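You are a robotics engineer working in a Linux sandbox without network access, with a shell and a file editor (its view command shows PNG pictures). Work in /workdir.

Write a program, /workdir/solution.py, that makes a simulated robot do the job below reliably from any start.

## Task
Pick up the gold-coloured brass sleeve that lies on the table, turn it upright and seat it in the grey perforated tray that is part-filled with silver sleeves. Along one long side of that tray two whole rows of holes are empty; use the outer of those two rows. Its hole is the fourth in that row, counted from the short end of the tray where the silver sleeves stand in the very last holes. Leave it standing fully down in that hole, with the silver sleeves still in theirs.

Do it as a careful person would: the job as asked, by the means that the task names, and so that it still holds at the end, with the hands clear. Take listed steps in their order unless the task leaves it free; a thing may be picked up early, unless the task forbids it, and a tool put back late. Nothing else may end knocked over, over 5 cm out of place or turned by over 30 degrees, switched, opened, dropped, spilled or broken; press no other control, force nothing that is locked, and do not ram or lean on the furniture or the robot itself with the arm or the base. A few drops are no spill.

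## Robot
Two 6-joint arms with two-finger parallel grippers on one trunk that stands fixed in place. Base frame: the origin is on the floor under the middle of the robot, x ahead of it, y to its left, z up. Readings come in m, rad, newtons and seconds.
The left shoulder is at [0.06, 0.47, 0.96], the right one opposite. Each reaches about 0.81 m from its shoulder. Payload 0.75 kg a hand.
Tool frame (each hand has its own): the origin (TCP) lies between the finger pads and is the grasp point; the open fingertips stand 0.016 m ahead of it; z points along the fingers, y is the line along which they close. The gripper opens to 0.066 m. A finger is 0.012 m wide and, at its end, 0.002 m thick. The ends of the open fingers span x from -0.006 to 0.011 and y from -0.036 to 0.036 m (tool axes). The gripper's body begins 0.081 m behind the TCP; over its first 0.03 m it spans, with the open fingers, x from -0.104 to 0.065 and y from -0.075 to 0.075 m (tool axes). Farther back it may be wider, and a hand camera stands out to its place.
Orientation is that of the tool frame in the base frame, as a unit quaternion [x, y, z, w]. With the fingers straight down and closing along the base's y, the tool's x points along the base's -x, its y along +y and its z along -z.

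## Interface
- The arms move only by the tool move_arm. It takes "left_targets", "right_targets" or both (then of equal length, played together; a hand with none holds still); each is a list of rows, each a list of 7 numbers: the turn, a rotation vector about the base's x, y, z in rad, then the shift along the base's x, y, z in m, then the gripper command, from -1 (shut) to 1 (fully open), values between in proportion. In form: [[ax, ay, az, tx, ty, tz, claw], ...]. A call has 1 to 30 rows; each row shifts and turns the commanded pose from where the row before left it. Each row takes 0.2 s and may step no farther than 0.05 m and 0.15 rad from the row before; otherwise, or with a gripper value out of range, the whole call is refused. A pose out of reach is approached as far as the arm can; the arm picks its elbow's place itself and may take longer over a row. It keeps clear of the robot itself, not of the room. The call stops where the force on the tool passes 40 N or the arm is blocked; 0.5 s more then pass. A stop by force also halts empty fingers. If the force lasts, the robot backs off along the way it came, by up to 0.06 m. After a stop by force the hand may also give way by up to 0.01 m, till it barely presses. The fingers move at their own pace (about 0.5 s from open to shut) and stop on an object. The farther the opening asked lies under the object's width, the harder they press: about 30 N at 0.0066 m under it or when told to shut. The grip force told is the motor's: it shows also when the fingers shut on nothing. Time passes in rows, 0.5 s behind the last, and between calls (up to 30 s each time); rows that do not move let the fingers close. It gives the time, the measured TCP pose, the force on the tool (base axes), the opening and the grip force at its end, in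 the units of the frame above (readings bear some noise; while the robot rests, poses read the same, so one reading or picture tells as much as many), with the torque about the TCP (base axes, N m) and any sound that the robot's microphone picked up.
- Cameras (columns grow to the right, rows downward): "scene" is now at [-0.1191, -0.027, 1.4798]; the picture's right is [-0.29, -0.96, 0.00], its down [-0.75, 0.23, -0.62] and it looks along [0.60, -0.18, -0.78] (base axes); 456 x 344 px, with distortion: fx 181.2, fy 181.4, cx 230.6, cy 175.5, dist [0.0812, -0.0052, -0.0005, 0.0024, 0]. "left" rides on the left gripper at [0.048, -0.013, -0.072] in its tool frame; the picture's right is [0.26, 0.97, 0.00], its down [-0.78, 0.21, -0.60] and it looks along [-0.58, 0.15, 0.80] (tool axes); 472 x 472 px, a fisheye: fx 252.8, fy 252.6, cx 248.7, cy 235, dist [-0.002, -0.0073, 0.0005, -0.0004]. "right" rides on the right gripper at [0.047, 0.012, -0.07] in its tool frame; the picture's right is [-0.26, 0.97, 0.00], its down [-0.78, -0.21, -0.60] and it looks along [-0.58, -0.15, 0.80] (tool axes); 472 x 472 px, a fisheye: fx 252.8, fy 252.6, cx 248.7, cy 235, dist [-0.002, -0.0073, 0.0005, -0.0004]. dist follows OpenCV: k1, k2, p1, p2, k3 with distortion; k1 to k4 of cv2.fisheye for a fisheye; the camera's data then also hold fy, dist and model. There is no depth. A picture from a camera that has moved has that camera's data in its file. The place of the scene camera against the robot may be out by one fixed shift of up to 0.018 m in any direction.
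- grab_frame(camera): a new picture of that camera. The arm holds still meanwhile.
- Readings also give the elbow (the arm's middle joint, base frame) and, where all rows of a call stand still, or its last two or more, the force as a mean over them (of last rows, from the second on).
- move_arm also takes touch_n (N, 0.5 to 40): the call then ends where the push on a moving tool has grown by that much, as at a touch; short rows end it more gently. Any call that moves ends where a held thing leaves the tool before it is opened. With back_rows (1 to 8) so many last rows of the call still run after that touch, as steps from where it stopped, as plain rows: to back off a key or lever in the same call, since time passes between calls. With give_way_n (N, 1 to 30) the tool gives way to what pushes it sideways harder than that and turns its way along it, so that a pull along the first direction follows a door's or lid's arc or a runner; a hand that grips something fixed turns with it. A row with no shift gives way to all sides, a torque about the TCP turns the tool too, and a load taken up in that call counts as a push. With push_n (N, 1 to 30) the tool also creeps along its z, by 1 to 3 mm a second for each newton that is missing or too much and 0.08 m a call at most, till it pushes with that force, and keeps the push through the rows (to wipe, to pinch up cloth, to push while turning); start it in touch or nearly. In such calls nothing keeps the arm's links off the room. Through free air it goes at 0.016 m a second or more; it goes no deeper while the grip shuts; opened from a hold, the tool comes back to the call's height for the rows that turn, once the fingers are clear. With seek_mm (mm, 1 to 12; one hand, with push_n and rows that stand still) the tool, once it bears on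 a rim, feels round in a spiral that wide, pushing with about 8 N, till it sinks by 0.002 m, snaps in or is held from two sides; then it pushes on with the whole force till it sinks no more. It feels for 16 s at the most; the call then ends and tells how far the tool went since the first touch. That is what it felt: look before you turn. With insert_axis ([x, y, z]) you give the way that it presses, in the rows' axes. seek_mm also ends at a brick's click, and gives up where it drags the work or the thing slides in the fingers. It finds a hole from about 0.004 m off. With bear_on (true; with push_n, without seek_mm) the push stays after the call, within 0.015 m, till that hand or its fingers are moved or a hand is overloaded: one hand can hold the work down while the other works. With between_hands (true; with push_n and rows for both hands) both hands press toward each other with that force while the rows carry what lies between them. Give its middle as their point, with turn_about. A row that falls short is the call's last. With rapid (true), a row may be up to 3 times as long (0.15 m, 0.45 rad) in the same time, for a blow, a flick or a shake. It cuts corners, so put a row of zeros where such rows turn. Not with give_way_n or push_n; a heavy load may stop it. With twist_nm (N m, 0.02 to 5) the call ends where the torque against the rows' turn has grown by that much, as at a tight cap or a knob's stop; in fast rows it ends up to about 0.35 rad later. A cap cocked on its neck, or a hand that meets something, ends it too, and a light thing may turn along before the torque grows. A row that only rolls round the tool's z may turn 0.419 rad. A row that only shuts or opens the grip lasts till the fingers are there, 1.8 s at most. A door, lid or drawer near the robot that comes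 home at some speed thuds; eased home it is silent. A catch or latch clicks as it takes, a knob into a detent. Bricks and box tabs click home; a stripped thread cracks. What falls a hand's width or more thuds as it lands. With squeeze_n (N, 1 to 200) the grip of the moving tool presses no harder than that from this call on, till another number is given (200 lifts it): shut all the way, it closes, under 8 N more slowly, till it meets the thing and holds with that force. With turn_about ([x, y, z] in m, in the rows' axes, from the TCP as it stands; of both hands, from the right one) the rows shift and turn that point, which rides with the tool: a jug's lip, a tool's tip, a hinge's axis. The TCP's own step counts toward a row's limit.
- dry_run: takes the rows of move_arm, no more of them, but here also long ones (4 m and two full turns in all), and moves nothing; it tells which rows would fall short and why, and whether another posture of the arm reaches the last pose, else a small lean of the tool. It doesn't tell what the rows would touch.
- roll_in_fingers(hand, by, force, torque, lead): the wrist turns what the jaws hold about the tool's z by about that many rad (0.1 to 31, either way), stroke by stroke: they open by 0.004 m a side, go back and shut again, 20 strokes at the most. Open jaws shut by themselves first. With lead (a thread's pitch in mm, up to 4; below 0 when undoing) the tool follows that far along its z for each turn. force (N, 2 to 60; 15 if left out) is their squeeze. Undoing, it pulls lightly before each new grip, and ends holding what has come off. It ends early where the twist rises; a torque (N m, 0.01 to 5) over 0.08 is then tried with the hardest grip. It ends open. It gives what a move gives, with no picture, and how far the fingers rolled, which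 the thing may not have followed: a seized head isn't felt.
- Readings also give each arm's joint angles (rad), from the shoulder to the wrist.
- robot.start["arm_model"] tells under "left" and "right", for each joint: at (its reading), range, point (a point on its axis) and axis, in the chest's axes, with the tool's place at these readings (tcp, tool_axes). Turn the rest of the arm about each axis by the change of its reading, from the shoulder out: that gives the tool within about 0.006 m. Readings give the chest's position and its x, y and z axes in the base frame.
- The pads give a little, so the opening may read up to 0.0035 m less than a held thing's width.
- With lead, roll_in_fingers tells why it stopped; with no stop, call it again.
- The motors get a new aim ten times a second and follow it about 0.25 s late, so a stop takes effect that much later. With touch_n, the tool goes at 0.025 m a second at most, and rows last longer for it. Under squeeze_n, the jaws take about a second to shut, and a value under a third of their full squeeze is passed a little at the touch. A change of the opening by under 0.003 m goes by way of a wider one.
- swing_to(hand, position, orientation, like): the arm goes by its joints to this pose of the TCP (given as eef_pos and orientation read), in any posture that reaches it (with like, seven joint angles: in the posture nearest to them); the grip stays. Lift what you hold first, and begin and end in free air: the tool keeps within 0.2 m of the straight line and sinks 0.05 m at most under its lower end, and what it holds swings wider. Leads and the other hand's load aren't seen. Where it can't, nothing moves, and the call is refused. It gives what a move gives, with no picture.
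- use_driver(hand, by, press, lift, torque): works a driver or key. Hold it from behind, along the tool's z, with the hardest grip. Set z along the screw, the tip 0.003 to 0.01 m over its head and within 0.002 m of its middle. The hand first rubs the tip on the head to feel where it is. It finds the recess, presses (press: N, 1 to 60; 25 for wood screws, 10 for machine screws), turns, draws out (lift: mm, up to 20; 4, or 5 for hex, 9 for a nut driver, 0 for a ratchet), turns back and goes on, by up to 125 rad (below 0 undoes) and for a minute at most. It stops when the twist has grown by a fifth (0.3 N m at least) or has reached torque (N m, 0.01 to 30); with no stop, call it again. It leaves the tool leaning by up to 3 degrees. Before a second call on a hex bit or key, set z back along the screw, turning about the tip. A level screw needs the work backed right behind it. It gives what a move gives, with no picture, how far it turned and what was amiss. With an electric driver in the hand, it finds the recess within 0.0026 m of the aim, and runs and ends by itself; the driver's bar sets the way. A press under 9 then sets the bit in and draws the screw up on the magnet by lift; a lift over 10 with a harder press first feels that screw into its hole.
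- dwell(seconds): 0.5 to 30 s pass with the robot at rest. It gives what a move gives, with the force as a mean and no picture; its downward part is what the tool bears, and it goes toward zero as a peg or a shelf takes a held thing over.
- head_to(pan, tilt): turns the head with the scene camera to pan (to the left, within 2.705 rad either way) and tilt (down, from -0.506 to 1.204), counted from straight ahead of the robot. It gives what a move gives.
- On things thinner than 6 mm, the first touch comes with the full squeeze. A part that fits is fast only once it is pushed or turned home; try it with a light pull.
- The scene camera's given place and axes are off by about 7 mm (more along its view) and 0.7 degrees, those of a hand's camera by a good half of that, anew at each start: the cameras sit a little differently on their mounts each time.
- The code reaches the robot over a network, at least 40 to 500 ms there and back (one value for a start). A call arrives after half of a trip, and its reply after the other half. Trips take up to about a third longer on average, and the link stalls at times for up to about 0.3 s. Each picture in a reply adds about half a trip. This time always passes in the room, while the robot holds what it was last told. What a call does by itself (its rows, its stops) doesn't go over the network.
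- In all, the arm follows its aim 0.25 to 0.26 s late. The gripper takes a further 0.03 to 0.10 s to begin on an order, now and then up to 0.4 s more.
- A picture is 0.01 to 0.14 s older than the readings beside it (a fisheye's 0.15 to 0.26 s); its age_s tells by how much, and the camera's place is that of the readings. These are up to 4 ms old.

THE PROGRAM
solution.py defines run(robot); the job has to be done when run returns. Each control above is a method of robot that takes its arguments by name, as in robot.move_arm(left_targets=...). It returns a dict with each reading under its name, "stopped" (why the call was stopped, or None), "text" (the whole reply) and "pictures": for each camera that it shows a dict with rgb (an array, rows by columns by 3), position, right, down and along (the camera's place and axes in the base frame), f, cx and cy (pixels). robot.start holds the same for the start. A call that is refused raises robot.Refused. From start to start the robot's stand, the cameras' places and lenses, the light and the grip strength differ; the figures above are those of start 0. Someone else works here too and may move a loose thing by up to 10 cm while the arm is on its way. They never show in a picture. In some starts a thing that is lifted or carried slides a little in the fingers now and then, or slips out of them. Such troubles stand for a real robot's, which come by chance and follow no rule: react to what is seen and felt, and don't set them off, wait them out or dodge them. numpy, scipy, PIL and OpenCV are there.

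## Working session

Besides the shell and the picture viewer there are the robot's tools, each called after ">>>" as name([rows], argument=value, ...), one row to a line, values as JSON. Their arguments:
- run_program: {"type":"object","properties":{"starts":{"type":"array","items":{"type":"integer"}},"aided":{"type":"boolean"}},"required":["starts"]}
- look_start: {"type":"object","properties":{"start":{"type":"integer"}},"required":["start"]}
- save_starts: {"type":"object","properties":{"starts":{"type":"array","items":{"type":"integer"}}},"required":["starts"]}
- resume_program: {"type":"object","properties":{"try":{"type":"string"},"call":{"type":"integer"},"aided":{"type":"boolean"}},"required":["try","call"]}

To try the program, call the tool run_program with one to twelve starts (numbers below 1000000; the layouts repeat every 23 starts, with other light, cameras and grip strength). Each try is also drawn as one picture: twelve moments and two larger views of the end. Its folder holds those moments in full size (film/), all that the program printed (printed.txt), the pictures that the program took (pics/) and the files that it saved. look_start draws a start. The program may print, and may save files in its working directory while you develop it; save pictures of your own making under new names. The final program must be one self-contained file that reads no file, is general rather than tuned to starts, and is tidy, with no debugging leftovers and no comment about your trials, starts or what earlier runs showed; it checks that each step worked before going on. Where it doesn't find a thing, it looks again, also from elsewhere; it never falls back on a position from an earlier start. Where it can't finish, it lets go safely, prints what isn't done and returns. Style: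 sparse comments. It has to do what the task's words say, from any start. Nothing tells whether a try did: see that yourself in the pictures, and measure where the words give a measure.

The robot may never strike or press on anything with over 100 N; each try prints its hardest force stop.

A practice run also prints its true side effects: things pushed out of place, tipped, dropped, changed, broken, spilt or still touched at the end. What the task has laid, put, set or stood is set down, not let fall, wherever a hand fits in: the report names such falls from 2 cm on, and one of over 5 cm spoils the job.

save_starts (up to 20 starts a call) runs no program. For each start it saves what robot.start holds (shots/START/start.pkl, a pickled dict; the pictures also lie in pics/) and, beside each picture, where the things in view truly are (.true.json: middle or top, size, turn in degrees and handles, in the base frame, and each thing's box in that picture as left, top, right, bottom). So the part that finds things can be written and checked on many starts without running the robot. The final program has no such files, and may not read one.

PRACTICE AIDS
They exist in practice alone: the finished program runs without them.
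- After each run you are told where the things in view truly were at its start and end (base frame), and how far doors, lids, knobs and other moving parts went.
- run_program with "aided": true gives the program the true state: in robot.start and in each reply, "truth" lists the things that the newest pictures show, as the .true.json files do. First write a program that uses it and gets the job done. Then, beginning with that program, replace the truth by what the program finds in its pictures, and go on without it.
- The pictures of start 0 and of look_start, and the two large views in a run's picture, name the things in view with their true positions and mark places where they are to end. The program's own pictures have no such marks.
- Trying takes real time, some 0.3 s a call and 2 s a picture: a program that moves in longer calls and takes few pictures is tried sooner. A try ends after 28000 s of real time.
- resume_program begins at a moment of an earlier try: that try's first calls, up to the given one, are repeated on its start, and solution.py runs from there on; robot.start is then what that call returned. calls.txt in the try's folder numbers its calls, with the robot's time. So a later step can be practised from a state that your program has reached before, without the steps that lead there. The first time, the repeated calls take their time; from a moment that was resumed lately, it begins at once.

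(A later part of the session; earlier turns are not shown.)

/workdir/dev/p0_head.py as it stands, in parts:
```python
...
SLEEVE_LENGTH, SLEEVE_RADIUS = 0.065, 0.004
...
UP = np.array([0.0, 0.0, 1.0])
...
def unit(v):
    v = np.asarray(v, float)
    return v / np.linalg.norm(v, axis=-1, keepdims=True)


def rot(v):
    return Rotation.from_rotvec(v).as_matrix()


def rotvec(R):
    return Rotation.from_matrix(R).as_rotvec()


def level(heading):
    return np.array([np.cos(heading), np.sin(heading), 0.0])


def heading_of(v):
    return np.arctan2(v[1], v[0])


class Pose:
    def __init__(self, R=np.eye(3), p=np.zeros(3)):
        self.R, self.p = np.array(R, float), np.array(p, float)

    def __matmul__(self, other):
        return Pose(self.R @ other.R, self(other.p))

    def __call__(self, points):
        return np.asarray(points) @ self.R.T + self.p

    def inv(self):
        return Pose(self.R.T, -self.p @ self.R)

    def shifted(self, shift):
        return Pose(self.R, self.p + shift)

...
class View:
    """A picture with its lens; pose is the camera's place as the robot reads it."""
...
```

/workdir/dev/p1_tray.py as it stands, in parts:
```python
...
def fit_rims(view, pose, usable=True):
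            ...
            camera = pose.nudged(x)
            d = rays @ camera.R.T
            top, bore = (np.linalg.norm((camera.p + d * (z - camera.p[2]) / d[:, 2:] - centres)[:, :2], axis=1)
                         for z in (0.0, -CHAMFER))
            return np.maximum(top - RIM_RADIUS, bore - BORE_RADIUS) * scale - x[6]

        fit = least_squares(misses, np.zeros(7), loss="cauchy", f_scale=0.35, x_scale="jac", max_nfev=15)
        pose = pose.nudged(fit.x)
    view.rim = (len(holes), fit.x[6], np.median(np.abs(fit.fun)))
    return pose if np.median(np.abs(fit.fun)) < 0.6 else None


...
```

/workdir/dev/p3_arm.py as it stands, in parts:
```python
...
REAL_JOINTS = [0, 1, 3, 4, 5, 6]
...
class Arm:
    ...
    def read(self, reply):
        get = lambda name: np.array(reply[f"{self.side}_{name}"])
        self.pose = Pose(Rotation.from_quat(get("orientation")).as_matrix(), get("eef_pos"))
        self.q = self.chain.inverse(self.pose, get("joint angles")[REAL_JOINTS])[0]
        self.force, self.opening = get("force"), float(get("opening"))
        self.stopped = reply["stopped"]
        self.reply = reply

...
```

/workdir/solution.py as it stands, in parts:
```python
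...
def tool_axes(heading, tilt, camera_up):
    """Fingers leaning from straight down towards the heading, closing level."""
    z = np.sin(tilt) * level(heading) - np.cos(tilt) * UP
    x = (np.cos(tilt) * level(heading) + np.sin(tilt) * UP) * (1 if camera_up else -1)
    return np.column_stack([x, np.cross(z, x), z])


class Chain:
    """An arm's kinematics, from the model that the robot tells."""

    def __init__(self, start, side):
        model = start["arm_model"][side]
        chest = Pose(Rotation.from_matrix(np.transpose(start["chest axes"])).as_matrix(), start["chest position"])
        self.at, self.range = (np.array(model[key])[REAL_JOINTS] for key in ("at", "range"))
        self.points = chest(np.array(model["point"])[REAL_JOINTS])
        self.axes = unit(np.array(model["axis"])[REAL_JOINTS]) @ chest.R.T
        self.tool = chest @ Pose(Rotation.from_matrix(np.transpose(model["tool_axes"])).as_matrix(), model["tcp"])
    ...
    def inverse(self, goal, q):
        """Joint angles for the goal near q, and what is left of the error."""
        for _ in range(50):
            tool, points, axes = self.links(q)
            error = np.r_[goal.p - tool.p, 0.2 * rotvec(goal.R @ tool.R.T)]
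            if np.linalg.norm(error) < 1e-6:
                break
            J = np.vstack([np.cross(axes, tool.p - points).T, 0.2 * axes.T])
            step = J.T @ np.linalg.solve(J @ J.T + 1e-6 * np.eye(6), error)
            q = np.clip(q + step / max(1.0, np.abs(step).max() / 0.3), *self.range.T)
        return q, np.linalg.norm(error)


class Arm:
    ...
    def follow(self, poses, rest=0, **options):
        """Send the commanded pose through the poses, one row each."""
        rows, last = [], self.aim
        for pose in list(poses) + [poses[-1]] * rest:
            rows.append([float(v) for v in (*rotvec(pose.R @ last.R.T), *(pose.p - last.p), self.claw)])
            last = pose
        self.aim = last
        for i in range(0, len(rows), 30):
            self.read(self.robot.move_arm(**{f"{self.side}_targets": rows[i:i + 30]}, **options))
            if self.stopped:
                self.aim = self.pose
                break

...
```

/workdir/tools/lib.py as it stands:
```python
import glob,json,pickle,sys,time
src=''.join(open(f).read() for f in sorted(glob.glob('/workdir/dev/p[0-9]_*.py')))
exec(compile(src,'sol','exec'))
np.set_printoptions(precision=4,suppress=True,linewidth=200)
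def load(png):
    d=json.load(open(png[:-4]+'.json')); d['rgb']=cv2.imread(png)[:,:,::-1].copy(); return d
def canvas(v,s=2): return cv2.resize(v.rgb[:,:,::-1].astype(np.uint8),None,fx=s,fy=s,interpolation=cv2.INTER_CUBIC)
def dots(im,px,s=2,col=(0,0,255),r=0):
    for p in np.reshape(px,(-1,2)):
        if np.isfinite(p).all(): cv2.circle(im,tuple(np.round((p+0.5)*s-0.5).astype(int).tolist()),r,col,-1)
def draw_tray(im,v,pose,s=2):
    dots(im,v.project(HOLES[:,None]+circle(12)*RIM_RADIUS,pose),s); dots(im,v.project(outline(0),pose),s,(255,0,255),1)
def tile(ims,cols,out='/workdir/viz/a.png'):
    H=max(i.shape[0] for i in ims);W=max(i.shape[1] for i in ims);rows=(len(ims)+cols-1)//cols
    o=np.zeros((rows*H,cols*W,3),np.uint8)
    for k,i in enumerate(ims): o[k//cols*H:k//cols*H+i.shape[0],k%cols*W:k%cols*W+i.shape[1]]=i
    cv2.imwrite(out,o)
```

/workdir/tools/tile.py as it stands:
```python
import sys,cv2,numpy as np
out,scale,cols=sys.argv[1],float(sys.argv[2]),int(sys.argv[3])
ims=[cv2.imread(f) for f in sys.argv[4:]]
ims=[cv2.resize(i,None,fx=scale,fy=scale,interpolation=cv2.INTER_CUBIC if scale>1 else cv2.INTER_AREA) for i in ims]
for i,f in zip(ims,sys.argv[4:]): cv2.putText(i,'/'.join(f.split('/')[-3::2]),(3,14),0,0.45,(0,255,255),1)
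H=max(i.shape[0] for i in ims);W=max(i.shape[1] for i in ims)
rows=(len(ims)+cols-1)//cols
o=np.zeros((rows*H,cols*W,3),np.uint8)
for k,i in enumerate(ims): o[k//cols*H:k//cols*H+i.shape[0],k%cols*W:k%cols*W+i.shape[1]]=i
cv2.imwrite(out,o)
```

View /workdir/runs/005_start0/film.png

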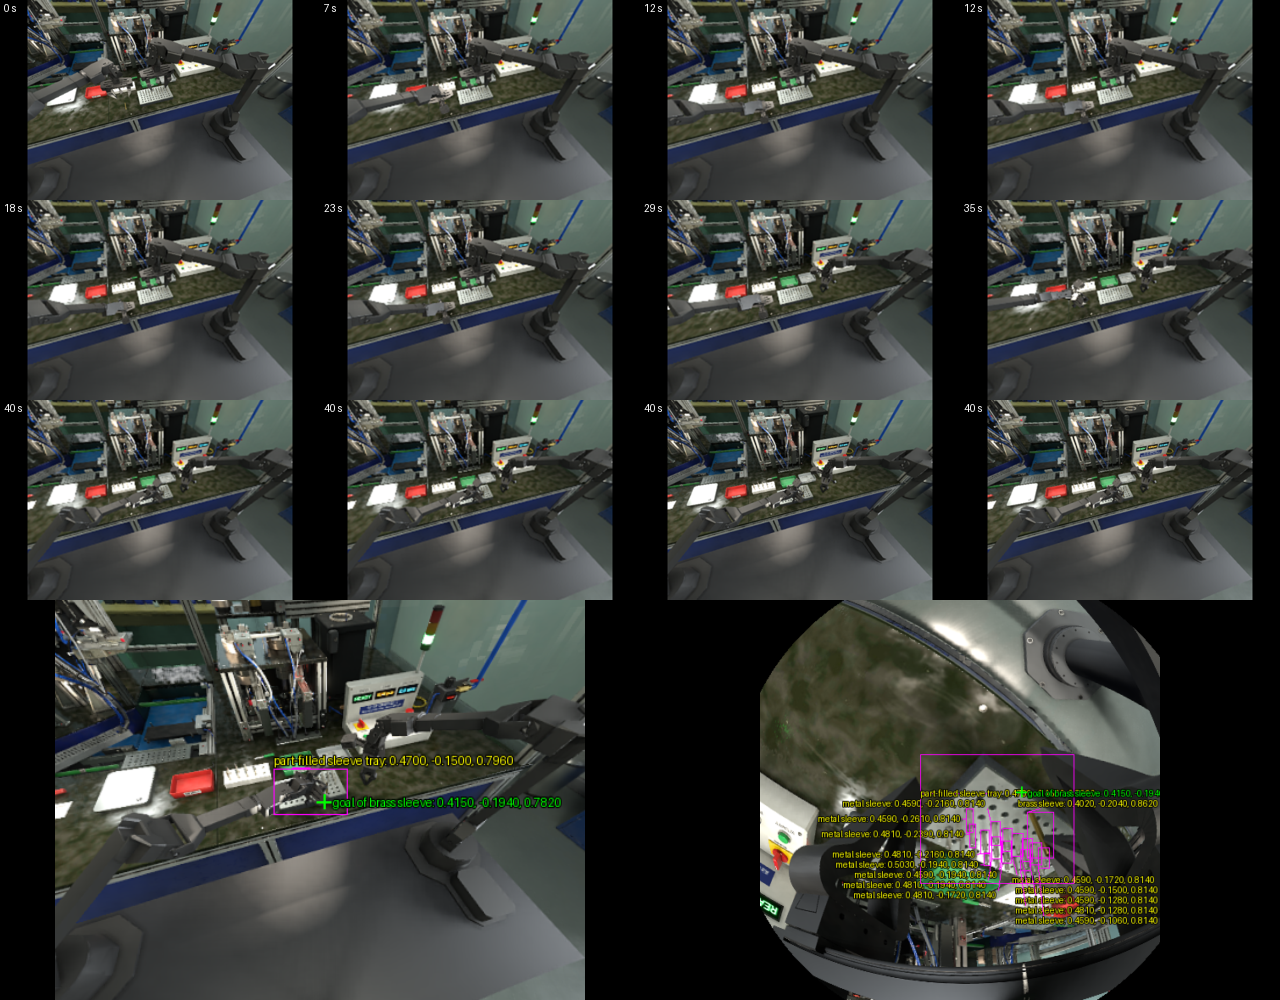

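```bash
cd /workdir; cat runs/005_start0/printed.txt | cut -c1-220; ls runs/005_start0/pics runs/005_start0/film; cat runs/005_start0/calls.txt | tail -15 | cut -c1-200; cat shots/0/pics/000_scene.true.json | head -c 3000
```

```text
hover 2 p [0.4111 0.1021 0.9016] err [ -0.9   3.1 -12.5] dq [ -4.  40. -37.  36.  56. -30.] F [ 11.9 -18.2  -2.9] op 0.0662 None
ends [0.4038 0.1129 0.7711 0.4686 0.1172 0.7711] 0.008369484450668097
up 5 p [0.4083 0.115  0.8392] err [-2.2  2.4  8. ] dq [ -0. -15. -14.  50.  42. -61.] F [-3.7  4.7  4.2] op 0.0331 None
ends [0.4095 0.1149 0.7716 0.4742 0.1207 0.7716] 0.00554237375035882
up 8 p [0.4166 0.1142 0.8113] err [-4.1  2.8  5.1] dq [  1. -12. -12.  65.  42. -69.] F [-9.4 14.1  3.1] op 0.0331 None
ends [0.4117 0.1137 0.773  0.4764 0.1194 0.773 ] 0.007261744933202863
up 11 p [0.4198 0.1136 0.798 ] err [-1.8  3.4  5.2] dq [ -3.  -8. -22.  81.  48. -86.] F [-1.7  0.4  4.3] op 0.0331 None
   in tool [-19.5   0.7  17.1  35.6   1.4  51.5] gap [14.8473  2.0355 14.7763]
down 13 p [0.4212 0.1129 0.7969] err [-0.4  2.7  8.1] dq [ -3. -14. -18.  68.  43. -72.] F [-0.6  1.7  5.3] op 0.0331 None
   in tool [-20.5  -2.2  15.9  34.3  -2.   50.8] gap [16.4087 -0.6209 14.4002]
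down 15 p [0.4212 0.1129 0.7934] err [-0.4  2.7  8.6] dq [ -3. -16. -18.  70.  43. -74.] F [ 0.  -1.3  6.6] op 0.0331 None
   in tool [-17.9  -2.3  12.7  36.9  -2.   47.6] gap [15.9672 -0.7408 10.315 ]
down 17 p [0.4213 0.1127 0.7931] err [-0.3  2.5 12.3] dq [ -2. -25. -15.  70.  46. -75.] F [-7.5  6.7 13.4] op 0.0334 None
   in tool [-17.6  -2.4  12.1  37.   -2.2  47.3] gap [16.0118 -0.8721  9.7992]
down 19 p [0.4216 0.112  0.7931] err [ 0.   1.8 16.3] dq [ -1. -32. -17.  74.  53. -79.] F [-7.9  8.1 18.3] op 0.034 None
   in tool [-17.6  -3.3  12.2  36.9  -3.   47.6] gap [15.9864 -1.7375  9.921 ]
down 21 p [0.4218 0.1117 0.7931] err [ 0.2  1.5 20.3] dq [  1. -41. -15.  75.  58. -78.] F [-9.8  7.  21.5] op 0.0345 None
   in tool [-17.8  -3.5  11.9  36.6  -3.   47.5] gap [16.2892 -1.7955  9.8343]
down 23 p [0.4221 0.1115 0.7931] err [ 0.5  1.3 24.3] dq [  2. -49. -13.  76.  62. -84.] F [-13.4  12.3  26.4] op 0.035 None
   in tool [-17.8  -3.7  12.   36.4  -3.3  47.8] gap [16.2079 -1.995   9.9686]
down 25 p [0.4231 0.1106 0.7932] err [ 1.5  0.4 28.4] dq [  2. -57. -14.  75.  65. -81.] F [-16.3  12.6  30.8] op 0.035 None
   in tool [-18.4  -4.9  11.4  35.6  -4.4  47.6] gap [17.0549 -3.0564  9.9748]
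down 27 p [0.4225 0.1098 0.7934] err [0. 0. 0.] dq [0. 0. 0. 0. 0. 0.] F [-1.9  2.3 -0.5] op 0.0349 stopped in row 1 (left hand): the force on the tool passed its limit at 40 N (the readings are from after the stop); the
grip 29 p [0.4226 0.1098 0.7934] err [0.1 0.  0. ] dq [-0.  0. -0.  0. -0. -0.] F [ 1.5 -4.8  0. ] op 0.0063 None
29.8
lift 31 p [0.4205 0.1127 0.8564] err [ -2.    2.9 -17. ] dq [-2. 31.  5.  1. -8.  1.] F [-1.5  1.4 -9.6] op 0.0063 None
[ 1.0797  0.9776  0.8321  0.0002  0.3204 -0.0009] 3.805275832617329e-09
[ 0.7944  0.2817  1.893   0.7891  0.2841 -0.9741] 6.366206981089722e-09
R 33 p [ 0.3542 -0.3346  0.9384] err [-0.8 -0.6  5.4] dq [-13.  -9.  -9.  22.  22. -21.] F [4.2 2.2 5.9] op 0.0659 None
mid 34 p [0.3988 0.0663 0.9079] err [  0.8  -2.7 -12.1] dq [  10.   36.  -40. -171.   32.  184.] F [ 13.2 -12.8  -4.9] op 0.0063 None
over 36 p [ 0.4136 -0.1838  0.8987] err [ 3.3  1.3 -2.8] dq [ -1.  22. -57. -42.  76.  49.] F [-14.6  29.9   0.4] op 0.0063 None
over 38 p [ 0.4081 -0.1835  0.8805] err [  2.6   1.4 -32.1] dq [  1.  66. -64. -79.  72.  90.] F [ 16.4 -31.4  -4.9] op 0.0063 None
runs/005_start0/film:
00_0s.png
01_7s.png
02_12s.png
03_12s.png
04_18s.png
05_23s.png
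06_29s.png
07_35s.png
08_40s.png
09_40s.png
10_40s.png
11_40s.png

runs/005_start0/pics:
000_left.json
000_left.png
000_right.json
000_right.png
000_scene.json
000_scene.png
004_left.json
004_left.png
007_left.json
007_left.png
011_left.json
011_left.png
014_left.json
014_left.png
016_left.json
016_left.png
018_left.json
018_left.png
021_left.json
021_left.png
023_left.json
023_left.png
025_left.json
025_left.png
027_left.json
027_left.png
029_left.json
029_left.png
032_left.json
032_left.png
034_left.json
034_left.png
036_left.json
036_left.png
041_left.json
041_left.png
045_left.json
045_left.png
046_right.json
046_right.png
048_scene.json
048_scene.png
27 22.8 s move_arm
28 22.8 s grab_frame
29 24.7 s move_arm
30 24.8 s grab_frame
31 26.3 s move_arm
32 26.4 s grab_frame
33 29.4 s move_arm
34 34.5 s move_arm
35 34.6 s grab_frame
36 37.7 s move_arm
37 38.5 s move_arm
38 39.4 s move_arm
39 39.5 s grab_frame
40 39.7 s grab_frame
41 39.8 s grab_frame
{"time_s": 0.0, "things": [{"name": "brass sleeve", "centre": [0.438, 0.099, 0.784], "size": [0.008, 0.008, 0.065], "yaw": -90.0, "tilt": 90, "foot_top_z": [0.779, 0.788], "box": [167, 176, 171, 189]}, {"name": "front row tray hole", "top": [0.415, -0.194, 0.782], "size": [0.01, 0.01], "yaw": -90.0}, {"name": "metal sleeve", "centre": [0.481, -0.084, 0.814], "size": [0.008, 0.008, 0.065], "yaw": 94.0, "tilt": 0, "foot_top_z": [0.782, 0.847]}, {"name": "metal sleeve", "centre": [0.503, -0.061, 0.814], "size": [0.008, 0.008, 0.065], "yaw": -82.0, "tilt": 0, "foot_top_z": [0.782, 0.847]}, {"name": "metal sleeve", "centre": [0.459, -0.106, 0.814], "size": [0.008, 0.008, 0.065], "yaw": -67.0, "tilt": 0, "foot_top_z": [0.782, 0.847]}, {"name": "metal sleeve", "centre": [0.503, -0.084, 0.814], "size": [0.008, 0.008, 0.065], "yaw": -59.0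, "tilt": 0, "foot_top_z": [0.782, 0.847]}, {"name": "metal sleeve", "centre": [0.481, -0.106, 0.814], "size": [0.008, 0.008, 0.065], "yaw": 117.0, "tilt": 0, "foot_top_z": [0.782, 0.847]}, {"name": "metal sleeve", "centre": [0.459, -0.128, 0.814], "size": [0.008, 0.008, 0.065], "yaw": -44.0, "tilt": 0, "foot_top_z": [0.782, 0.847]}, {"name": "metal sleeve", "centre": [0.481, -0.128, 0.814], "size": [0.008, 0.008, 0.065], "yaw": 140.0, "tilt": 0, "foot_top_z": [0.782, 0.847]}, {"name": "metal sleeve", "centre": [0.459, -0.15, 0.814], "size": [0.008, 0.008, 0.065], "yaw": -21.0, "tilt": 0, "foot_top_z": [0.782, 0.847]}, {"name": "part-filled sleeve tray", "centre": [0.47, -0.15, 0.796], "size": [0.274, 0.15, 0.033], "yaw": -90.0, "tilt": 0, "foot_top_z": [0.78, 0.813], "box": [188, 146, 251, 184]}, {"name": "metal sleeve", "centre": [0.459, -0.172, 0.814], "size": [0.008, 0.008, 0.065], "yaw": 2.0, "tilt": 0, "foot_top_z": [0.782, 0.847]}, {"name": "metal sleeve", "centre": [0.503, -0.15, 0.814], "size": [0.008, 0.008, 0.065], "yaw": 10.0, "tilt": 0, "foot_top_z": [0.782, 0.847]}, {"name": "metal sleeve", "centre": [0.622, 0.054, 0.818], "size": [0.008, 0.008, 0.065], "yaw": 30.0, "tilt": 0, "foot_top_z": [0.786, 0.851]}, {"name": "metal sleeve", "centre": [0.622, 0.09, 0.818], "size": [0.008, 0.008, 0.065], "yaw": -10.0, "tilt": 0, "foot_top_z": [0.786, 0.851]}, {"name": "metal sleeve", "centre": [0.481, -0.172, 0.814], "size": [0.008, 0.008, 0.065], "yaw": 163.0, "tilt": 0, "foot_top_z": [0.782, 0.847]}]}
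```

```bash
cd /workdir; P=runs/005_start0/pics; python tools/tile.py viz/a.png 1 3 $P/004_left.png $P/011_left.png $P/018_left.png $P/034_left.png $P/045_left.png $P/046_right.png
```

```text
(no output)
```

View /workdir/viz/a.png

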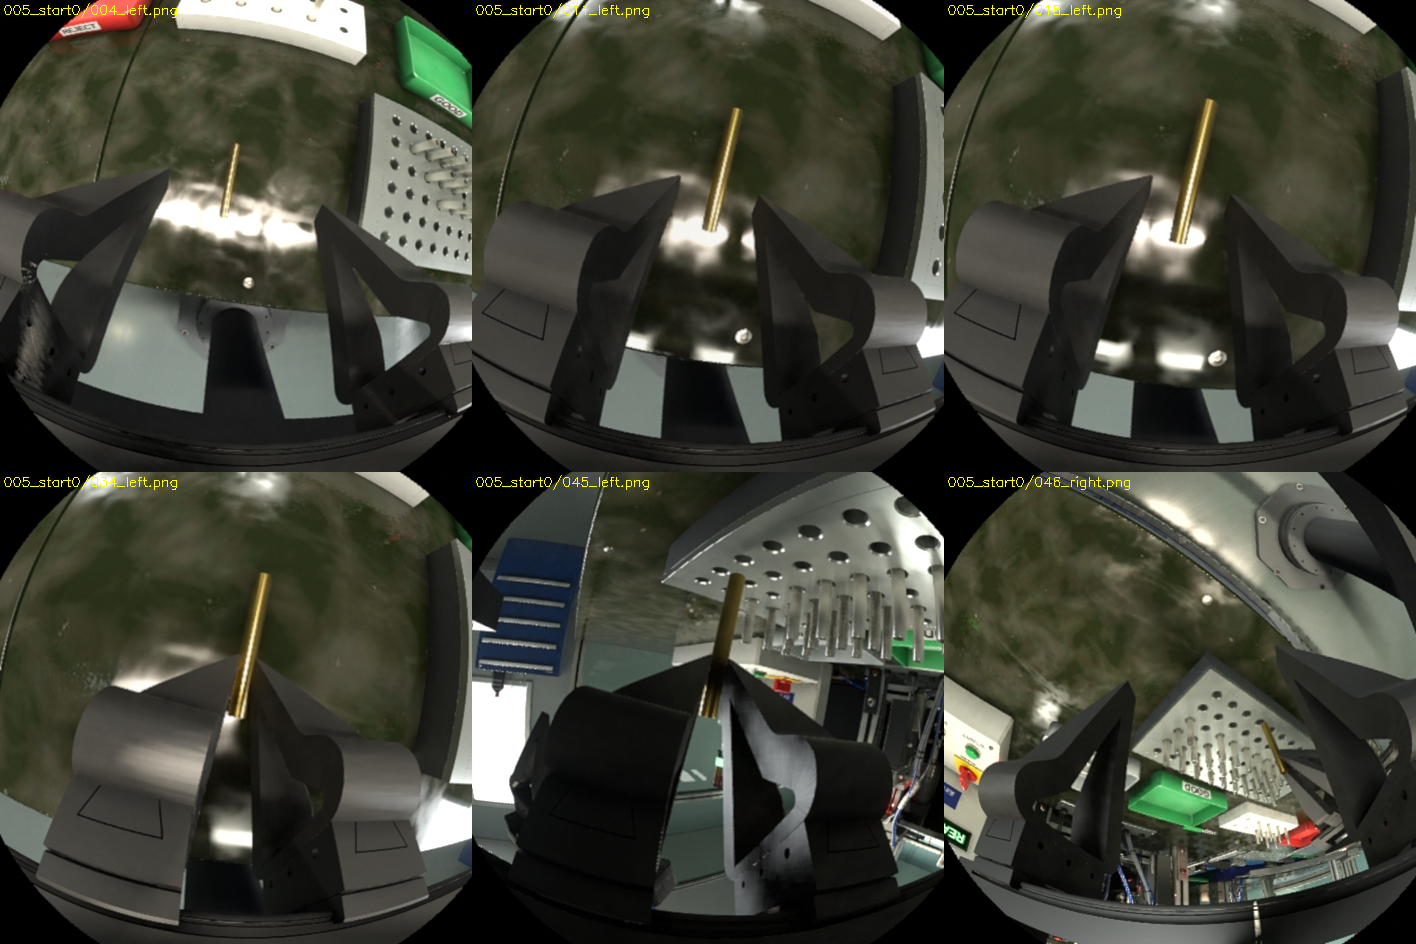

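```bash
cd /workdir; python - <<'E'
import cv2,numpy as np
a=cv2.imread('runs/005_start0/pics/048_scene.png'); b=cv2.imread('runs/005_start0/pics/000_scene.png')
print(a.shape)
c=[cv2.resize(np.clip((i[y:y+130,x:x+170]/255.)**0.6*255,0,255).astype(np.uint8),None,fx=4,fy=4,interpolation=cv2.INTER_CUBIC) for i,x,y in ((a,140,85),(b,120,70))]
cv2.imwrite('viz/a.png',np.hstack(c))
E
python - <<'E'
import pickle
s=pickle.load(open('/workdir/shots/0/start.pkl','rb'))
print(s.keys()); 
for k,v in s['arm_model']['left'].items(): print(k,v)
print(s['pictures']['left'].keys())
E
```

```text
(344, 456, 3)
dict_keys(['stopped', 'text', 'clock', 'left_eef_pos', 'left_orientation', 'left_force', 'left_torque', 'left_opening', 'left_grasp_force', 'left_joint angles', 'left_elbow', 'right_eef_pos', 'right_orientation', 'right_force', 'right_torque', 'right_opening', 'right_grasp_force', 'right_joint angles', 'right_elbow', 'chest position', 'chest axes', 'head pan, tilt', 'pictures', 'arm_model'])
at [0.94195, 0.46688, 0.0, 1.09711, 0.0007, 1.59174, 0.93934]
range [[-3.05433, 3.05433], [-1.81514, 1.22173], [0.0, 0.0], [0.03491, 3.10669], [-3.05433, 3.05433], [-1.8326, 2.19911], [-3.05433, 3.05433]]
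point [[0.06, 0.47, -0.0481], [0.06, 0.47, 0.0], [0.06, 0.47, 0.0], [0.1707, 0.3178, 0.2411], [0.2884, 0.1561, 0.2424], [0.3472, 0.0752, 0.2431], [0.3463, 0.0764, 0.1384]]
axis [[0.0, 0.0, -1.0], [0.8087, 0.5883, 0.0], [0.0, 0.0, 0.0], [0.8087, 0.5883, 0.0], [-0.5883, 0.8086, -0.0068], [0.8087, 0.5883, -0.0008], [0.0089, -0.011, 0.9999]]
slides [False, False, False, False, False, False, False]
tcp [0.3455, 0.0774, 0.0434]
tool_axes [[-1.0, 0.0018, 0.0082], [0.0019, 0.9999, 0.011], [-0.0081, 0.011, -0.9999]]
dict_keys(['position', 'right', 'down', 'along', 'f', 'cx', 'cy', 'fy', 'dist', 'model', 'age_s', 'rgb'])
```

View /workdir/viz/a.png

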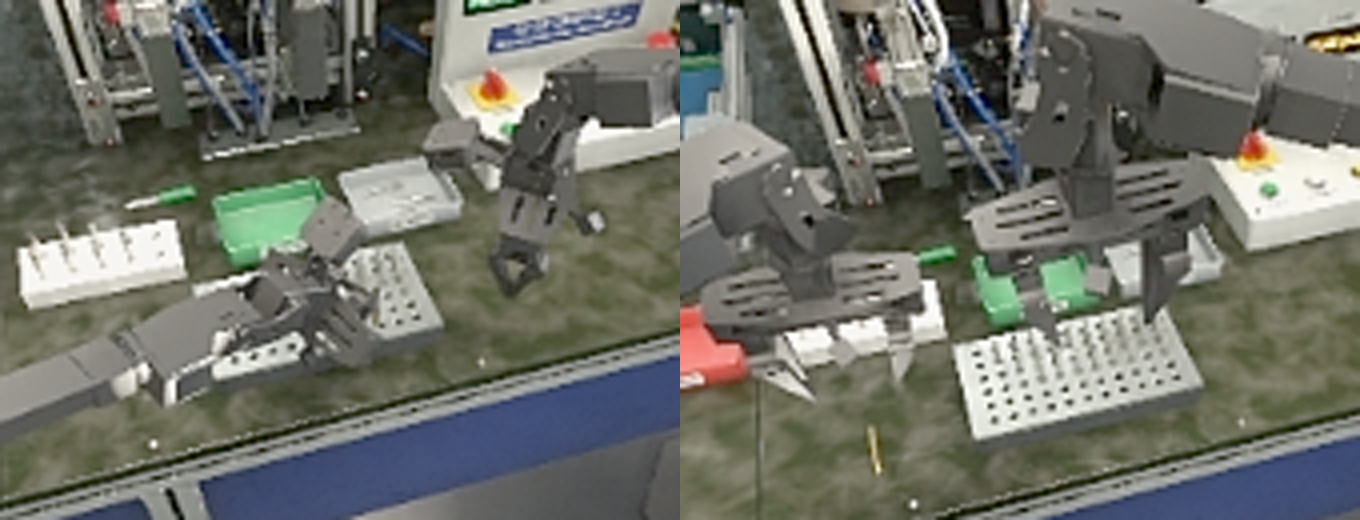

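```bash
cd /workdir; cat > /tmp/a.py <<'E'
exec(open('/workdir/tools/lib.py').read())
log=pickle.load(open('runs/006_start0/log.pkl','rb'))
L=open('runs/006_start0/printed.txt').read().splitlines()
import re
cur=None
for l in L:
    m=re.match(r'(\d) (\d+) qc \[(.*?)\] q \[(.*?)\]',l)
    if not m: continue
    j=int(m[1]); n=int(m[2]); qc=np.array(m[3].split(),float)
    q=np.array(log[n][2]['left_joint angles'])[REAL_JOINTS]
    if j!=cur: print('\nJ',j+1,end=': '); cur=j; q0=q
    print(f'{qc[j]:.0f}>{(q-q0)[j]*1e3:.0f}',end=' ')
print()
print(log[5][2]['left_joint angles'],log[5][2]['left_eef_pos'],log[5][2]['left_orientation'])
log=pickle.load(open('runs/005_start0/log.pkl','rb'))
for n in (39,40): print([t for t in log[n][2]['truth'] if 'brass' in t['name']])
print(log[27][2]['text'])
E
python /tmp/a.py
```

```text
J 1: 0>0 0>0 
J 2: -12>0 -24>0 -36>-2 -48>-2 -60>-10 -72>-19 -84>-26 -72>-28 -60>-28 -48>-28 -36>-28 -24>-24 -12>-15 0>0 12>5 24>16 12>16 0>16 
J 3: -12>0 -24>-11 -36>-32 -48>-42 -60>-58 -72>-73 -84>-82 -72>-79 -60>-65 -48>-53 -36>-51 -24>-33 -12>-26 0>-18 12>-5 24>9 12>-2 0>-4 
J 1: 2>0 4>0 6>2 8>5 10>7 12>11 14>12 12>12 10>12 8>11 6>9 4>5 2>4 0>2 -2>0 -4>-2 -2>-3 0>-3 
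J 5: -8>0 -16>-12 -24>-19 -32>-24 -40>-34 -48>-43 -40>-45 -32>-36 -24>-27 -16>-19 -8>-12 0>-5 8>0 16>9 8>9 0>-3 
J 6: 8>0 16>1 24>19 32>21 40>19 48>36 40>36 32>24 24>26 16>5 8>7 0>-9 -8>-9 -16>-25 -8>-30 0>-13 
J 4: 8>0 16>-6 24>1 32>10 40>17 48>24 40>26 32>14 24>7 16>0 8>-7 0>-23 -8>-32 -16>-41 -8>-34 0>-28 
[1.072, 0.935, 0.0, 0.813, 0.063, 0.393, -0.059] [0.4099, -0.1822, 0.9286] [0.453, 0.751, -0.254, 0.407]
[{'name': 'brass sleeve', 'centre': [0.402, -0.204, 0.862], 'size': [0.008, 0.008, 0.065], 'yaw': 15.0, 'tilt': 5, 'foot_top_z': [0.829, 0.894]}]
[{'name': 'brass sleeve', 'centre': [0.402, -0.204, 0.861], 'size': [0.008, 0.008, 0.065], 'yaw': 15.0, 'tilt': 5, 'foot_top_z': [0.829, 0.894]}]
clock: 22.8
left_eef_pos: [0.4225, 0.1098, 0.7934]
left_orientation: [0.955, 0.047, 0.292, -0.004]
left_force: [-1.9, 2.3, -0.5]
left_torque: [-0.11, -0.02, -0.12]
left_opening: 0.0349
left_grasp_force: 0.0
left_joint angles: [0.97, 0.641, 0.0, 1.688, -0.869, 0.681, -1.415]
left_elbow: [0.1876, 0.2818, 1.1689]
right_eef_pos: [0.2615, -0.1252, 1.0892]
right_orientation: [-0.002, 1.0, -0.006, -0.001]
right_force: [0.9, -1.1, 0.4]
right_torque: [0.01, 0.02, 0.03]
right_opening: 0.0659
right_grasp_force: 0.0
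right_joint angles: [1.044, 0.152, 0.0, 1.279, -0.003, 1.721, 1.04]
right_elbow: [0.1117, -0.3789, 1.2483]
left joints allow a turn about the tool's z of: [1.571, -4.363]
chest position: [-0.0001, -0.0, 0.96]
chest axes: [[1.0, -0.0001, 0.0], [0.0001, 1.0, 0.0], [0.0, 0.0, 1.0]]
head pan, tilt: [-0.298, 0.897]
stops so far: 1, the hardest at 40 N
stopped in row 1 (left hand): the force on the tool passed its limit at 40 N (the readings are from after the stop); the commanded pose is now the measured one
```

```bash
cd /workdir; cp dev/p3_arm.py dev/old_p3.py
sed -i 's/^    view.rim = (len(holes), fit.x\[6\], np.median(np.abs(fit.fun)))$/&  #dbg/; s/^    view.options = .*$/&  #dbg/' dev/p1_tray.py
sed -i 's/^    view.line_score = .*$/&  #dbg/' dev/p2_sleeve.py
sed -i 's/^import cv2$/import itertools\n\nimport cv2/' dev/p0_head.py
cat > dev/p3_arm.py <<'E'

# ---------------------------------------------------------------- the arms

REAL_JOINTS = [0, 1, 3, 4, 5, 6]
FULL_OPENING = 0.066
# A joint sticks until its command leads it by about PLAY, then lands within about JITTER (rad).
PLAY = np.array([0.002, 0.022, 0.007, 0.004, 0.004, 0.004])
JITTER = np.array([0.0004, 0.001, 0.002, 0.002, 0.0015, 0.002])
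SUBSETS = np.array(list(itertools.product([0.0, 1.0], repeat=6)))


class Trouble(Exception):
    """A step did not work."""


def tool_axes(heading, tilt, camera_up):
    """Fingers leaning from straight down towards the heading, closing level."""
    z = np.sin(tilt) * level(heading) - np.cos(tilt) * UP
    x = (np.cos(tilt) * level(heading) + np.sin(tilt) * UP) * (1 if camera_up else -1)
    return np.column_stack([x, np.cross(z, x), z])


def placed(R, point, at):
    """The pose with axes R that brings a point of its own frame to a place."""
    return Pose(R, at - R @ point)


class Chain:
    """An arm's kinematics, from the model that the robot tells."""

    def __init__(self, start, side):
        model = start["arm_model"][side]
        chest = Pose(Rotation.from_matrix(np.transpose(start["chest axes"])).as_matrix(), start["chest position"])
        self.at, self.range = (np.array(model[key])[REAL_JOINTS] for key in ("at", "range"))
        self.points = chest(np.array(model["point"])[REAL_JOINTS])
        self.axes = unit(np.array(model["axis"])[REAL_JOINTS]) @ chest.R.T
        self.tool = chest @ Pose(Rotation.from_matrix(np.transpose(model["tool_axes"])).as_matrix(), model["tcp"])
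        self.shoulder, self.wrist = self.points[1], self.tool.inv()(self.points[4])
        self.span = np.linalg.norm(np.diff(self.points[[1, 2, 4]], axis=0), axis=1).sum()

    def links(self, q):
        moved, points, axes = Pose(), [], []
        for point, axis, turn in zip(self.points, self.axes, rot(self.axes * (q - self.at)[:, None])):
            points.append(moved(point))
            axes.append(moved.R @ axis)
            moved = moved @ Pose(turn, point - turn @ point)
        return moved @ self.tool, np.array(points), np.array(axes)

    def forward(self, q):
        return self.links(q)[0]

    def inverse(self, goal, q):
        """Joint angles for the goal near q, and what is left of the error."""
        for _ in range(50):
            tool, points, axes = self.links(q)
            wrist = tool(self.wrist)
            error = np.r_[goal(self.wrist) - wrist, 0.2 * rotvec(goal.R @ tool.R.T)]
            if np.linalg.norm(error) < 1e-6:
                break
            J = np.vstack([np.cross(axes, wrist - points).T, 0.2 * axes.T])
            step = J.T @ np.linalg.solve(J @ J.T + 1e-6 * np.eye(6), error)
            q = q + np.concatenate([part / max(1.0, np.abs(part).max() / 0.4) for part in (step[:3], step[3:])])
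        return q, np.linalg.norm(error)

    def posture(self, goal):
        """Joint angles for the goal with the elbow up and room to spare, or None."""
        out = goal(self.wrist) - self.shoulder
        if np.linalg.norm(out) > self.span - 0.008:
            return None
        pan = self.at[0] + (heading_of(out) - heading_of(self.points[4] - self.shoulder)) * self.axes[0, 2]
        q, error = self.inverse(goal, np.r_[pan, self.at[1:3], 0.0, 1.0, 0.0])
        q = wrapped(q)
        if q[4] < 0:
            q = wrapped(q * [1, 1, 1, 1, -1, 1] + [0, 0, 0, np.pi, 0, np.pi])
        inside = (q > self.range[:, 0] + 0.08).all() and (q < self.range[:, 1] - 0.08).all()
        return q if error < 1e-4 and inside else None


class Arm:
    def __init__(self, robot, side):
        self.robot, self.side = robot, side
        self.chain = Chain(robot.start, side)
        self.read(robot.start)
        self.aim, self.command, self.claw = self.pose, self.q, 1.0
        self.slack = np.zeros(6)
        self.holding = False
        self.camera = self.pose.inv() @ View(robot.start["pictures"][side]).pose

    def read(self, reply):
        self.pose = Pose(Rotation.from_quat(reply[f"{self.side}_orientation"]).as_matrix(), reply[f"{self.side}_eef_pos"])
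        self.q = np.array(reply[f"{self.side}_joint angles"])[REAL_JOINTS]
        self.opening = float(reply[f"{self.side}_opening"])
        self.stopped = reply["stopped"]
        self.force = np.array(reply[f"{self.side}_force"])  #dbg

    def check_hold(self):
        if self.holding and self.opening < SLEEVE_RADIUS:
            self.holding = False
            raise Trouble("the sleeve slipped out of the fingers")

    def look(self):
        return View(self.robot.grab_frame(camera=self.side)["pictures"][self.side])

    def follow(self, poses, rest=1):
        """Send the commanded pose through the poses, one row each."""
        rows, last, q = [], self.aim, self.q
        for pose in list(poses) + [poses[-1]] * rest:
            rows.append([float(v) for v in (*rotvec(pose.R @ last.R.T), *(pose.p - last.p), self.claw)])
            last = pose
        for i in range(0, len(rows), 30):
            self.read(self.robot.move_arm(**{f"{self.side}_targets": rows[i:i + 30]}))
            if self.stopped:
                break
        lead, moved = self.command - q, self.q - q
        self.aim = self.pose if self.stopped else last
        self.command = self.chain.inverse(self.aim, self.q)[0]
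        pushed = 0.0 if self.stopped else self.command - self.q - lead
        self.slack = np.where(np.abs(moved) > 0.004, np.sign(moved) * PLAY, np.clip(self.slack + pushed, -PLAY, PLAY))
        note(self, 'move')  #dbg
        self.check_hold()

    def line(self, q_from, q_to):
        """Tool poses, close together, along a straight line in joint space."""
        count = int(np.abs(q_to - q_from).max() / 0.015) + 1
        return [self.chain.forward(q) for q in np.linspace(q_from, q_to, count + 1)[1:]]

    def trace(self, poses):
        """Follow closely spaced poses at an easy pace."""
        kept = [self.aim]
        for pose in poses[:-1]:
            if np.linalg.norm(pose.p - kept[-1].p) > 0.018 or np.linalg.norm(rotvec(pose.R @ kept[-1].R.T)) > 0.085:
                kept.append(pose)
        self.follow(kept[1:] + poses[-1:])

    def miss(self, goal, point):
        return np.r_[goal(point) - self.pose(point), rotvec(goal.R @ self.pose.R.T)]

    def step(self, goal, point, weights):
        """One step towards the goal, by those joints that gain more than their jitter spoils; False if none does."""
        want = self.miss(goal, point)
        want /= max(1.0, np.linalg.norm(want[:3]) / 0.03, np.linalg.norm(want[3:]) / 0.12)
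        _, points, axes = self.chain.links(self.q)
        J = np.vstack([np.cross(axes, self.pose(point) - points).T, axes.T]) * weights[:, None]
        parts = J * SUBSETS[:, None]
        normal = parts.swapaxes(1, 2) @ parts + 0.003 ** 2 * np.eye(6)
        turns = np.linalg.solve(normal, (want * weights @ parts)[..., None])[..., 0]
        take_up = (np.sign(turns) * PLAY - self.slack) * SUBSETS
        noise = (JITTER + 0.05 * np.abs(turns) + 0.2 * np.minimum(np.abs(take_up), 0.015)) * SUBSETS
        cost = ((turns @ J.T - want * weights) ** 2).sum(1) + noise ** 2 @ (J ** 2).sum(0)
        best = np.argmin(cost)
        if best == 0:
            return False
        # The shoulder's play is taken up by degrees on the way down, where too much would be a blow.
        turn = turns[best] / max(1.0, np.abs(turns[best]).max() / 0.3) + np.minimum(take_up[best], 0.014)
        self.trace(self.line(self.command, self.command + turn))
        return True

    def reach(self, goal, point, weights, within):
        """Step until the pose as read, rather than as commanded, is at the goal."""
        for _ in range(4 + int(np.linalg.norm(self.miss(goal, point) * weights) / 0.015)):
            if np.linalg.norm(self.miss(goal, point) * weights) < within or not self.step(goal, point, weights):
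                break

    def sink(self, goal, point, weights, floor):
        """Lower the point in short steps, in line with the goal, to the height floor; True if borne before that."""
        lag = 0.0
        for _ in range(30):
            height = self.pose(point)[2]
            if height < floor + 0.001:
                return False
            drop = np.clip(height - floor, 0.002, 0.003)
            taut = self.slack[1] > 0.9 * PLAY[1]
            self.step(goal.shifted(UP * (height - drop - goal(point)[2])), point, weights)
            sunk = height - self.pose(point)[2]
            lag = lag + drop - sunk if taut and sunk < 0.5 * drop else 0.0
            if lag > 0.0065 or self.stopped:
                break
        return True

    def grip(self, opening):
        self.holding = False
        self.claw = float(np.clip(2 * opening / FULL_OPENING - 1, -1, 1))
        self.follow([self.aim], rest=3)

E
python - <<'E'
s=open('/workdir/dev/p0_head.py').read()
s=s.replace('''def heading_of(v):
    return np.arctan2(v[1], v[0])
''','''def heading_of(v):
    return np.arctan2(v[1], v[0])


def wrapped(angle):
    return (angle + np.pi) % (2 * np.pi) - np.pi


def turn_between(a, b):
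    """The shortest rotation from direction a to direction b."""
    axis = np.cross(a, b)
    return rot(axis * np.arctan2(np.linalg.norm(axis), a @ b) / (np.linalg.norm(axis) + 1e-12))
''')
open('/workdir/dev/p0_head.py','w').write(s)
E
cat > /tmp/a.py <<'E'
exec(open('/workdir/tools/lib.py').read())
s=pickle.load(open('shots/0/start.pkl','rb'))
L,R=Chain(s,'left'),Chain(s,'right')
print(L.span,L.wrist)
G=np.array([0.001,0,0.0125]); cam=np.array([0.047,0.012,-0.07])
for h,b in (((0.415,-0.194),(0.438,0.099)),((0.365,-0.144),(0.388,0.149)),((0.315,-0.144),(0.338,0.149))):
    h=np.r_[h,0.813]; print('hole',h)
    rad=heading_of(h-L.shoulder)
    t=time.time(); print(' pick',L.posture(placed(tool_axes(0,np.radians(32),True),G,np.r_[b,0.784]-[0.017,0,0])),time.time()-t)
    for off in (0,10,20):
        for tilt in (50,58,66):
            print(' ',off,tilt,[ (None if q is None else np.round(q[2:],2).tolist()) for q in [L.posture(placed(tool_axes(rad+np.radians(off),np.radians(tilt),False),G,h+d)) for d in ([0,0.08,0.11],[0,0,0.08],[0,0,0.018])]])
        hd=rad+np.radians(off+118)
        print('   obs',np.degrees(hd),R.posture(placed(tool_axes(hd,np.radians(50),False),cam,h-0.18*level(hd)+0.12*UP)))
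E
python /tmp/a.py
```

```text
0.6058754075558532 [-0.0001 -0.     -0.1997]
hole [ 0.415 -0.194  0.813]
 pick [ 0.9822  0.633   1.6824 -0.8058  0.6582 -1.5495] 0.00250244140625
  0 50 [[1.2, 0.15, 0.39, -0.18], [0.57, 0.0, 0.63, -0.0], None]
  0 58 [[1.34, 0.44, 0.15, -0.48], [0.83, 0.0, 0.32, -0.0], [0.85, 0.0, 0.2, -0.0]]
  0 66 [[1.44, 2.55, 0.13, -2.58], [0.98, 0.0, 0.06, -0.0], None]
   obs 56.14097701023247 [ 0.2696 -0.1201  2.4787  1.4861  0.5247 -1.9794]
  10 50 [[1.19, -0.3, 0.41, 0.38], None, None]
  10 58 [[1.33, -0.77, 0.2, 0.84], [0.79, -0.52, 0.4, 0.61], [0.81, -0.7, 0.3, 0.8]]
  10 66 [[1.43, -2.13, 0.18, 2.21], [0.95, -1.19, 0.23, 1.28], [0.93, -1.65, 0.21, 1.75]]
   obs 66.14097701023246 [ 0.1622 -0.0202  2.3609  1.3107  0.7252 -2.008 ]
  20 50 [[1.14, -0.6, 0.53, 0.79], None, None]
  20 58 [[1.27, -1.05, 0.39, 1.24], [0.66, -0.74, 0.58, 0.91], None]
  20 66 [[1.37, -1.68, 0.37, 1.86], [0.83, -1.2, 0.45, 1.36], [0.82, -1.41, 0.43, 1.59]]
   obs 76.14097701023245 [ 0.1018  0.0895  2.2161  1.1711  0.8986 -2.0391]
hole [ 0.365 -0.144  0.813]
 pick [ 1.0189  0.479   1.9943 -0.9742  0.5777 -1.3103] 0.0022089481353759766
  0 50 [[1.59, 0.28, 0.22, -0.32], [1.22, 0.0, 0.32, -0.0], [1.25, 0.0, 0.18, -0.0]]
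  0 58 [[1.7, 1.94, 0.07, -1.98], [1.35, 0.0, 0.07, -0.0], None]
  0 66 [[1.78, 2.85, 0.27, -2.9], None, None]
   obs 54.42675515483147 [ 0.6008 -0.2113  2.574   1.796   0.272  -2.0353]
  10 50 [[1.59, -0.51, 0.25, 0.6], [1.2, -0.49, 0.38, 0.6], [1.23, -0.71, 0.27, 0.84]]
  10 58 [[1.69, -1.71, 0.14, 1.8], [1.32, -1.14, 0.22, 1.26], [1.34, -1.74, 0.2, 1.87]]
  10 66 [[1.78, -2.59, 0.3, 2.68], [1.42, -2.14, 0.26, 2.26], [1.41, -2.43, 0.34, 2.56]]
   obs 64.42675515483145 [ 0.4324 -0.1361  2.4963  1.5     0.5118 -1.9805]
  20 50 [[1.55, -0.86, 0.4, 1.07], [1.13, -0.73, 0.53, 0.96], [1.16, -0.91, 0.44, 1.17]]
  20 58 [[1.65, -1.48, 0.34, 1.7], [1.26, -1.19, 0.42, 1.42], [1.27, -1.48, 0.39, 1.73]]
  20 66 [[1.73, -2.04, 0.43, 2.26], [1.35, -1.73, 0.44, 1.96], [1.34, -1.96, 0.47, 2.21]]
   obs 74.42675515483144 [ 0.3205 -0.0363  2.3808  1.3216  0.7147 -2.0099]
hole [ 0.315 -0.144  0.813]
 pick [ 1.1397  0.4308  2.0922 -0.998   0.6108 -1.165 ] 0.002373933792114258
  0 50 [[1.7, 0.32, 0.17, -0.36], [1.35, 0.0, 0.25, -0.0], [1.38, 0.0, 0.12, -0.0]]
  0 58 [[1.81, 2.42, 0.1, -2.46], [1.47, 0.01, 0.01, -0.01], None]
  0 66 [[1.89, 2.91, 0.32, -2.96], None, None]
   obs 50.56483852871356 None
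  10 50 [[1.7, -0.64, 0.22, 0.74], [1.33, -0.58, 0.33, 0.7], [1.36, -0.9, 0.22, 1.04]]
  10 58 [[1.8, -1.97, 0.16, 2.07], [1.45, -1.4, 0.2, 1.53], [1.46, -2.02, 0.22, 2.15]]
  10 66 [[1.88, -2.63, 0.34, 2.73], [1.53, -2.29, 0.3, 2.42], [1.52, -2.53, 0.39, 2.66]]
   obs 60.56483852871355 [ 0.6248 -0.3152  2.6678  1.6738  0.3284 -1.9692]
  20 50 [[1.66, -0.96, 0.38, 1.19], [1.27, -0.82, 0.48, 1.06], [1.3, -1.04, 0.4, 1.31]]
  20 58 [[1.76, -1.6, 0.35, 1.84], [1.38, -1.33, 0.41, 1.57], [1.39, -1.63, 0.4, 1.9]]
  20 66 [[1.83, -2.11, 0.46, 2.34], [1.46, -1.85, 0.46, 2.09], [1.46, -2.06, 0.5, 2.33]]
   obs 70.56483852871354 [ 0.4434 -0.2208  2.5831  1.446   0.5789 -1.9974]
```

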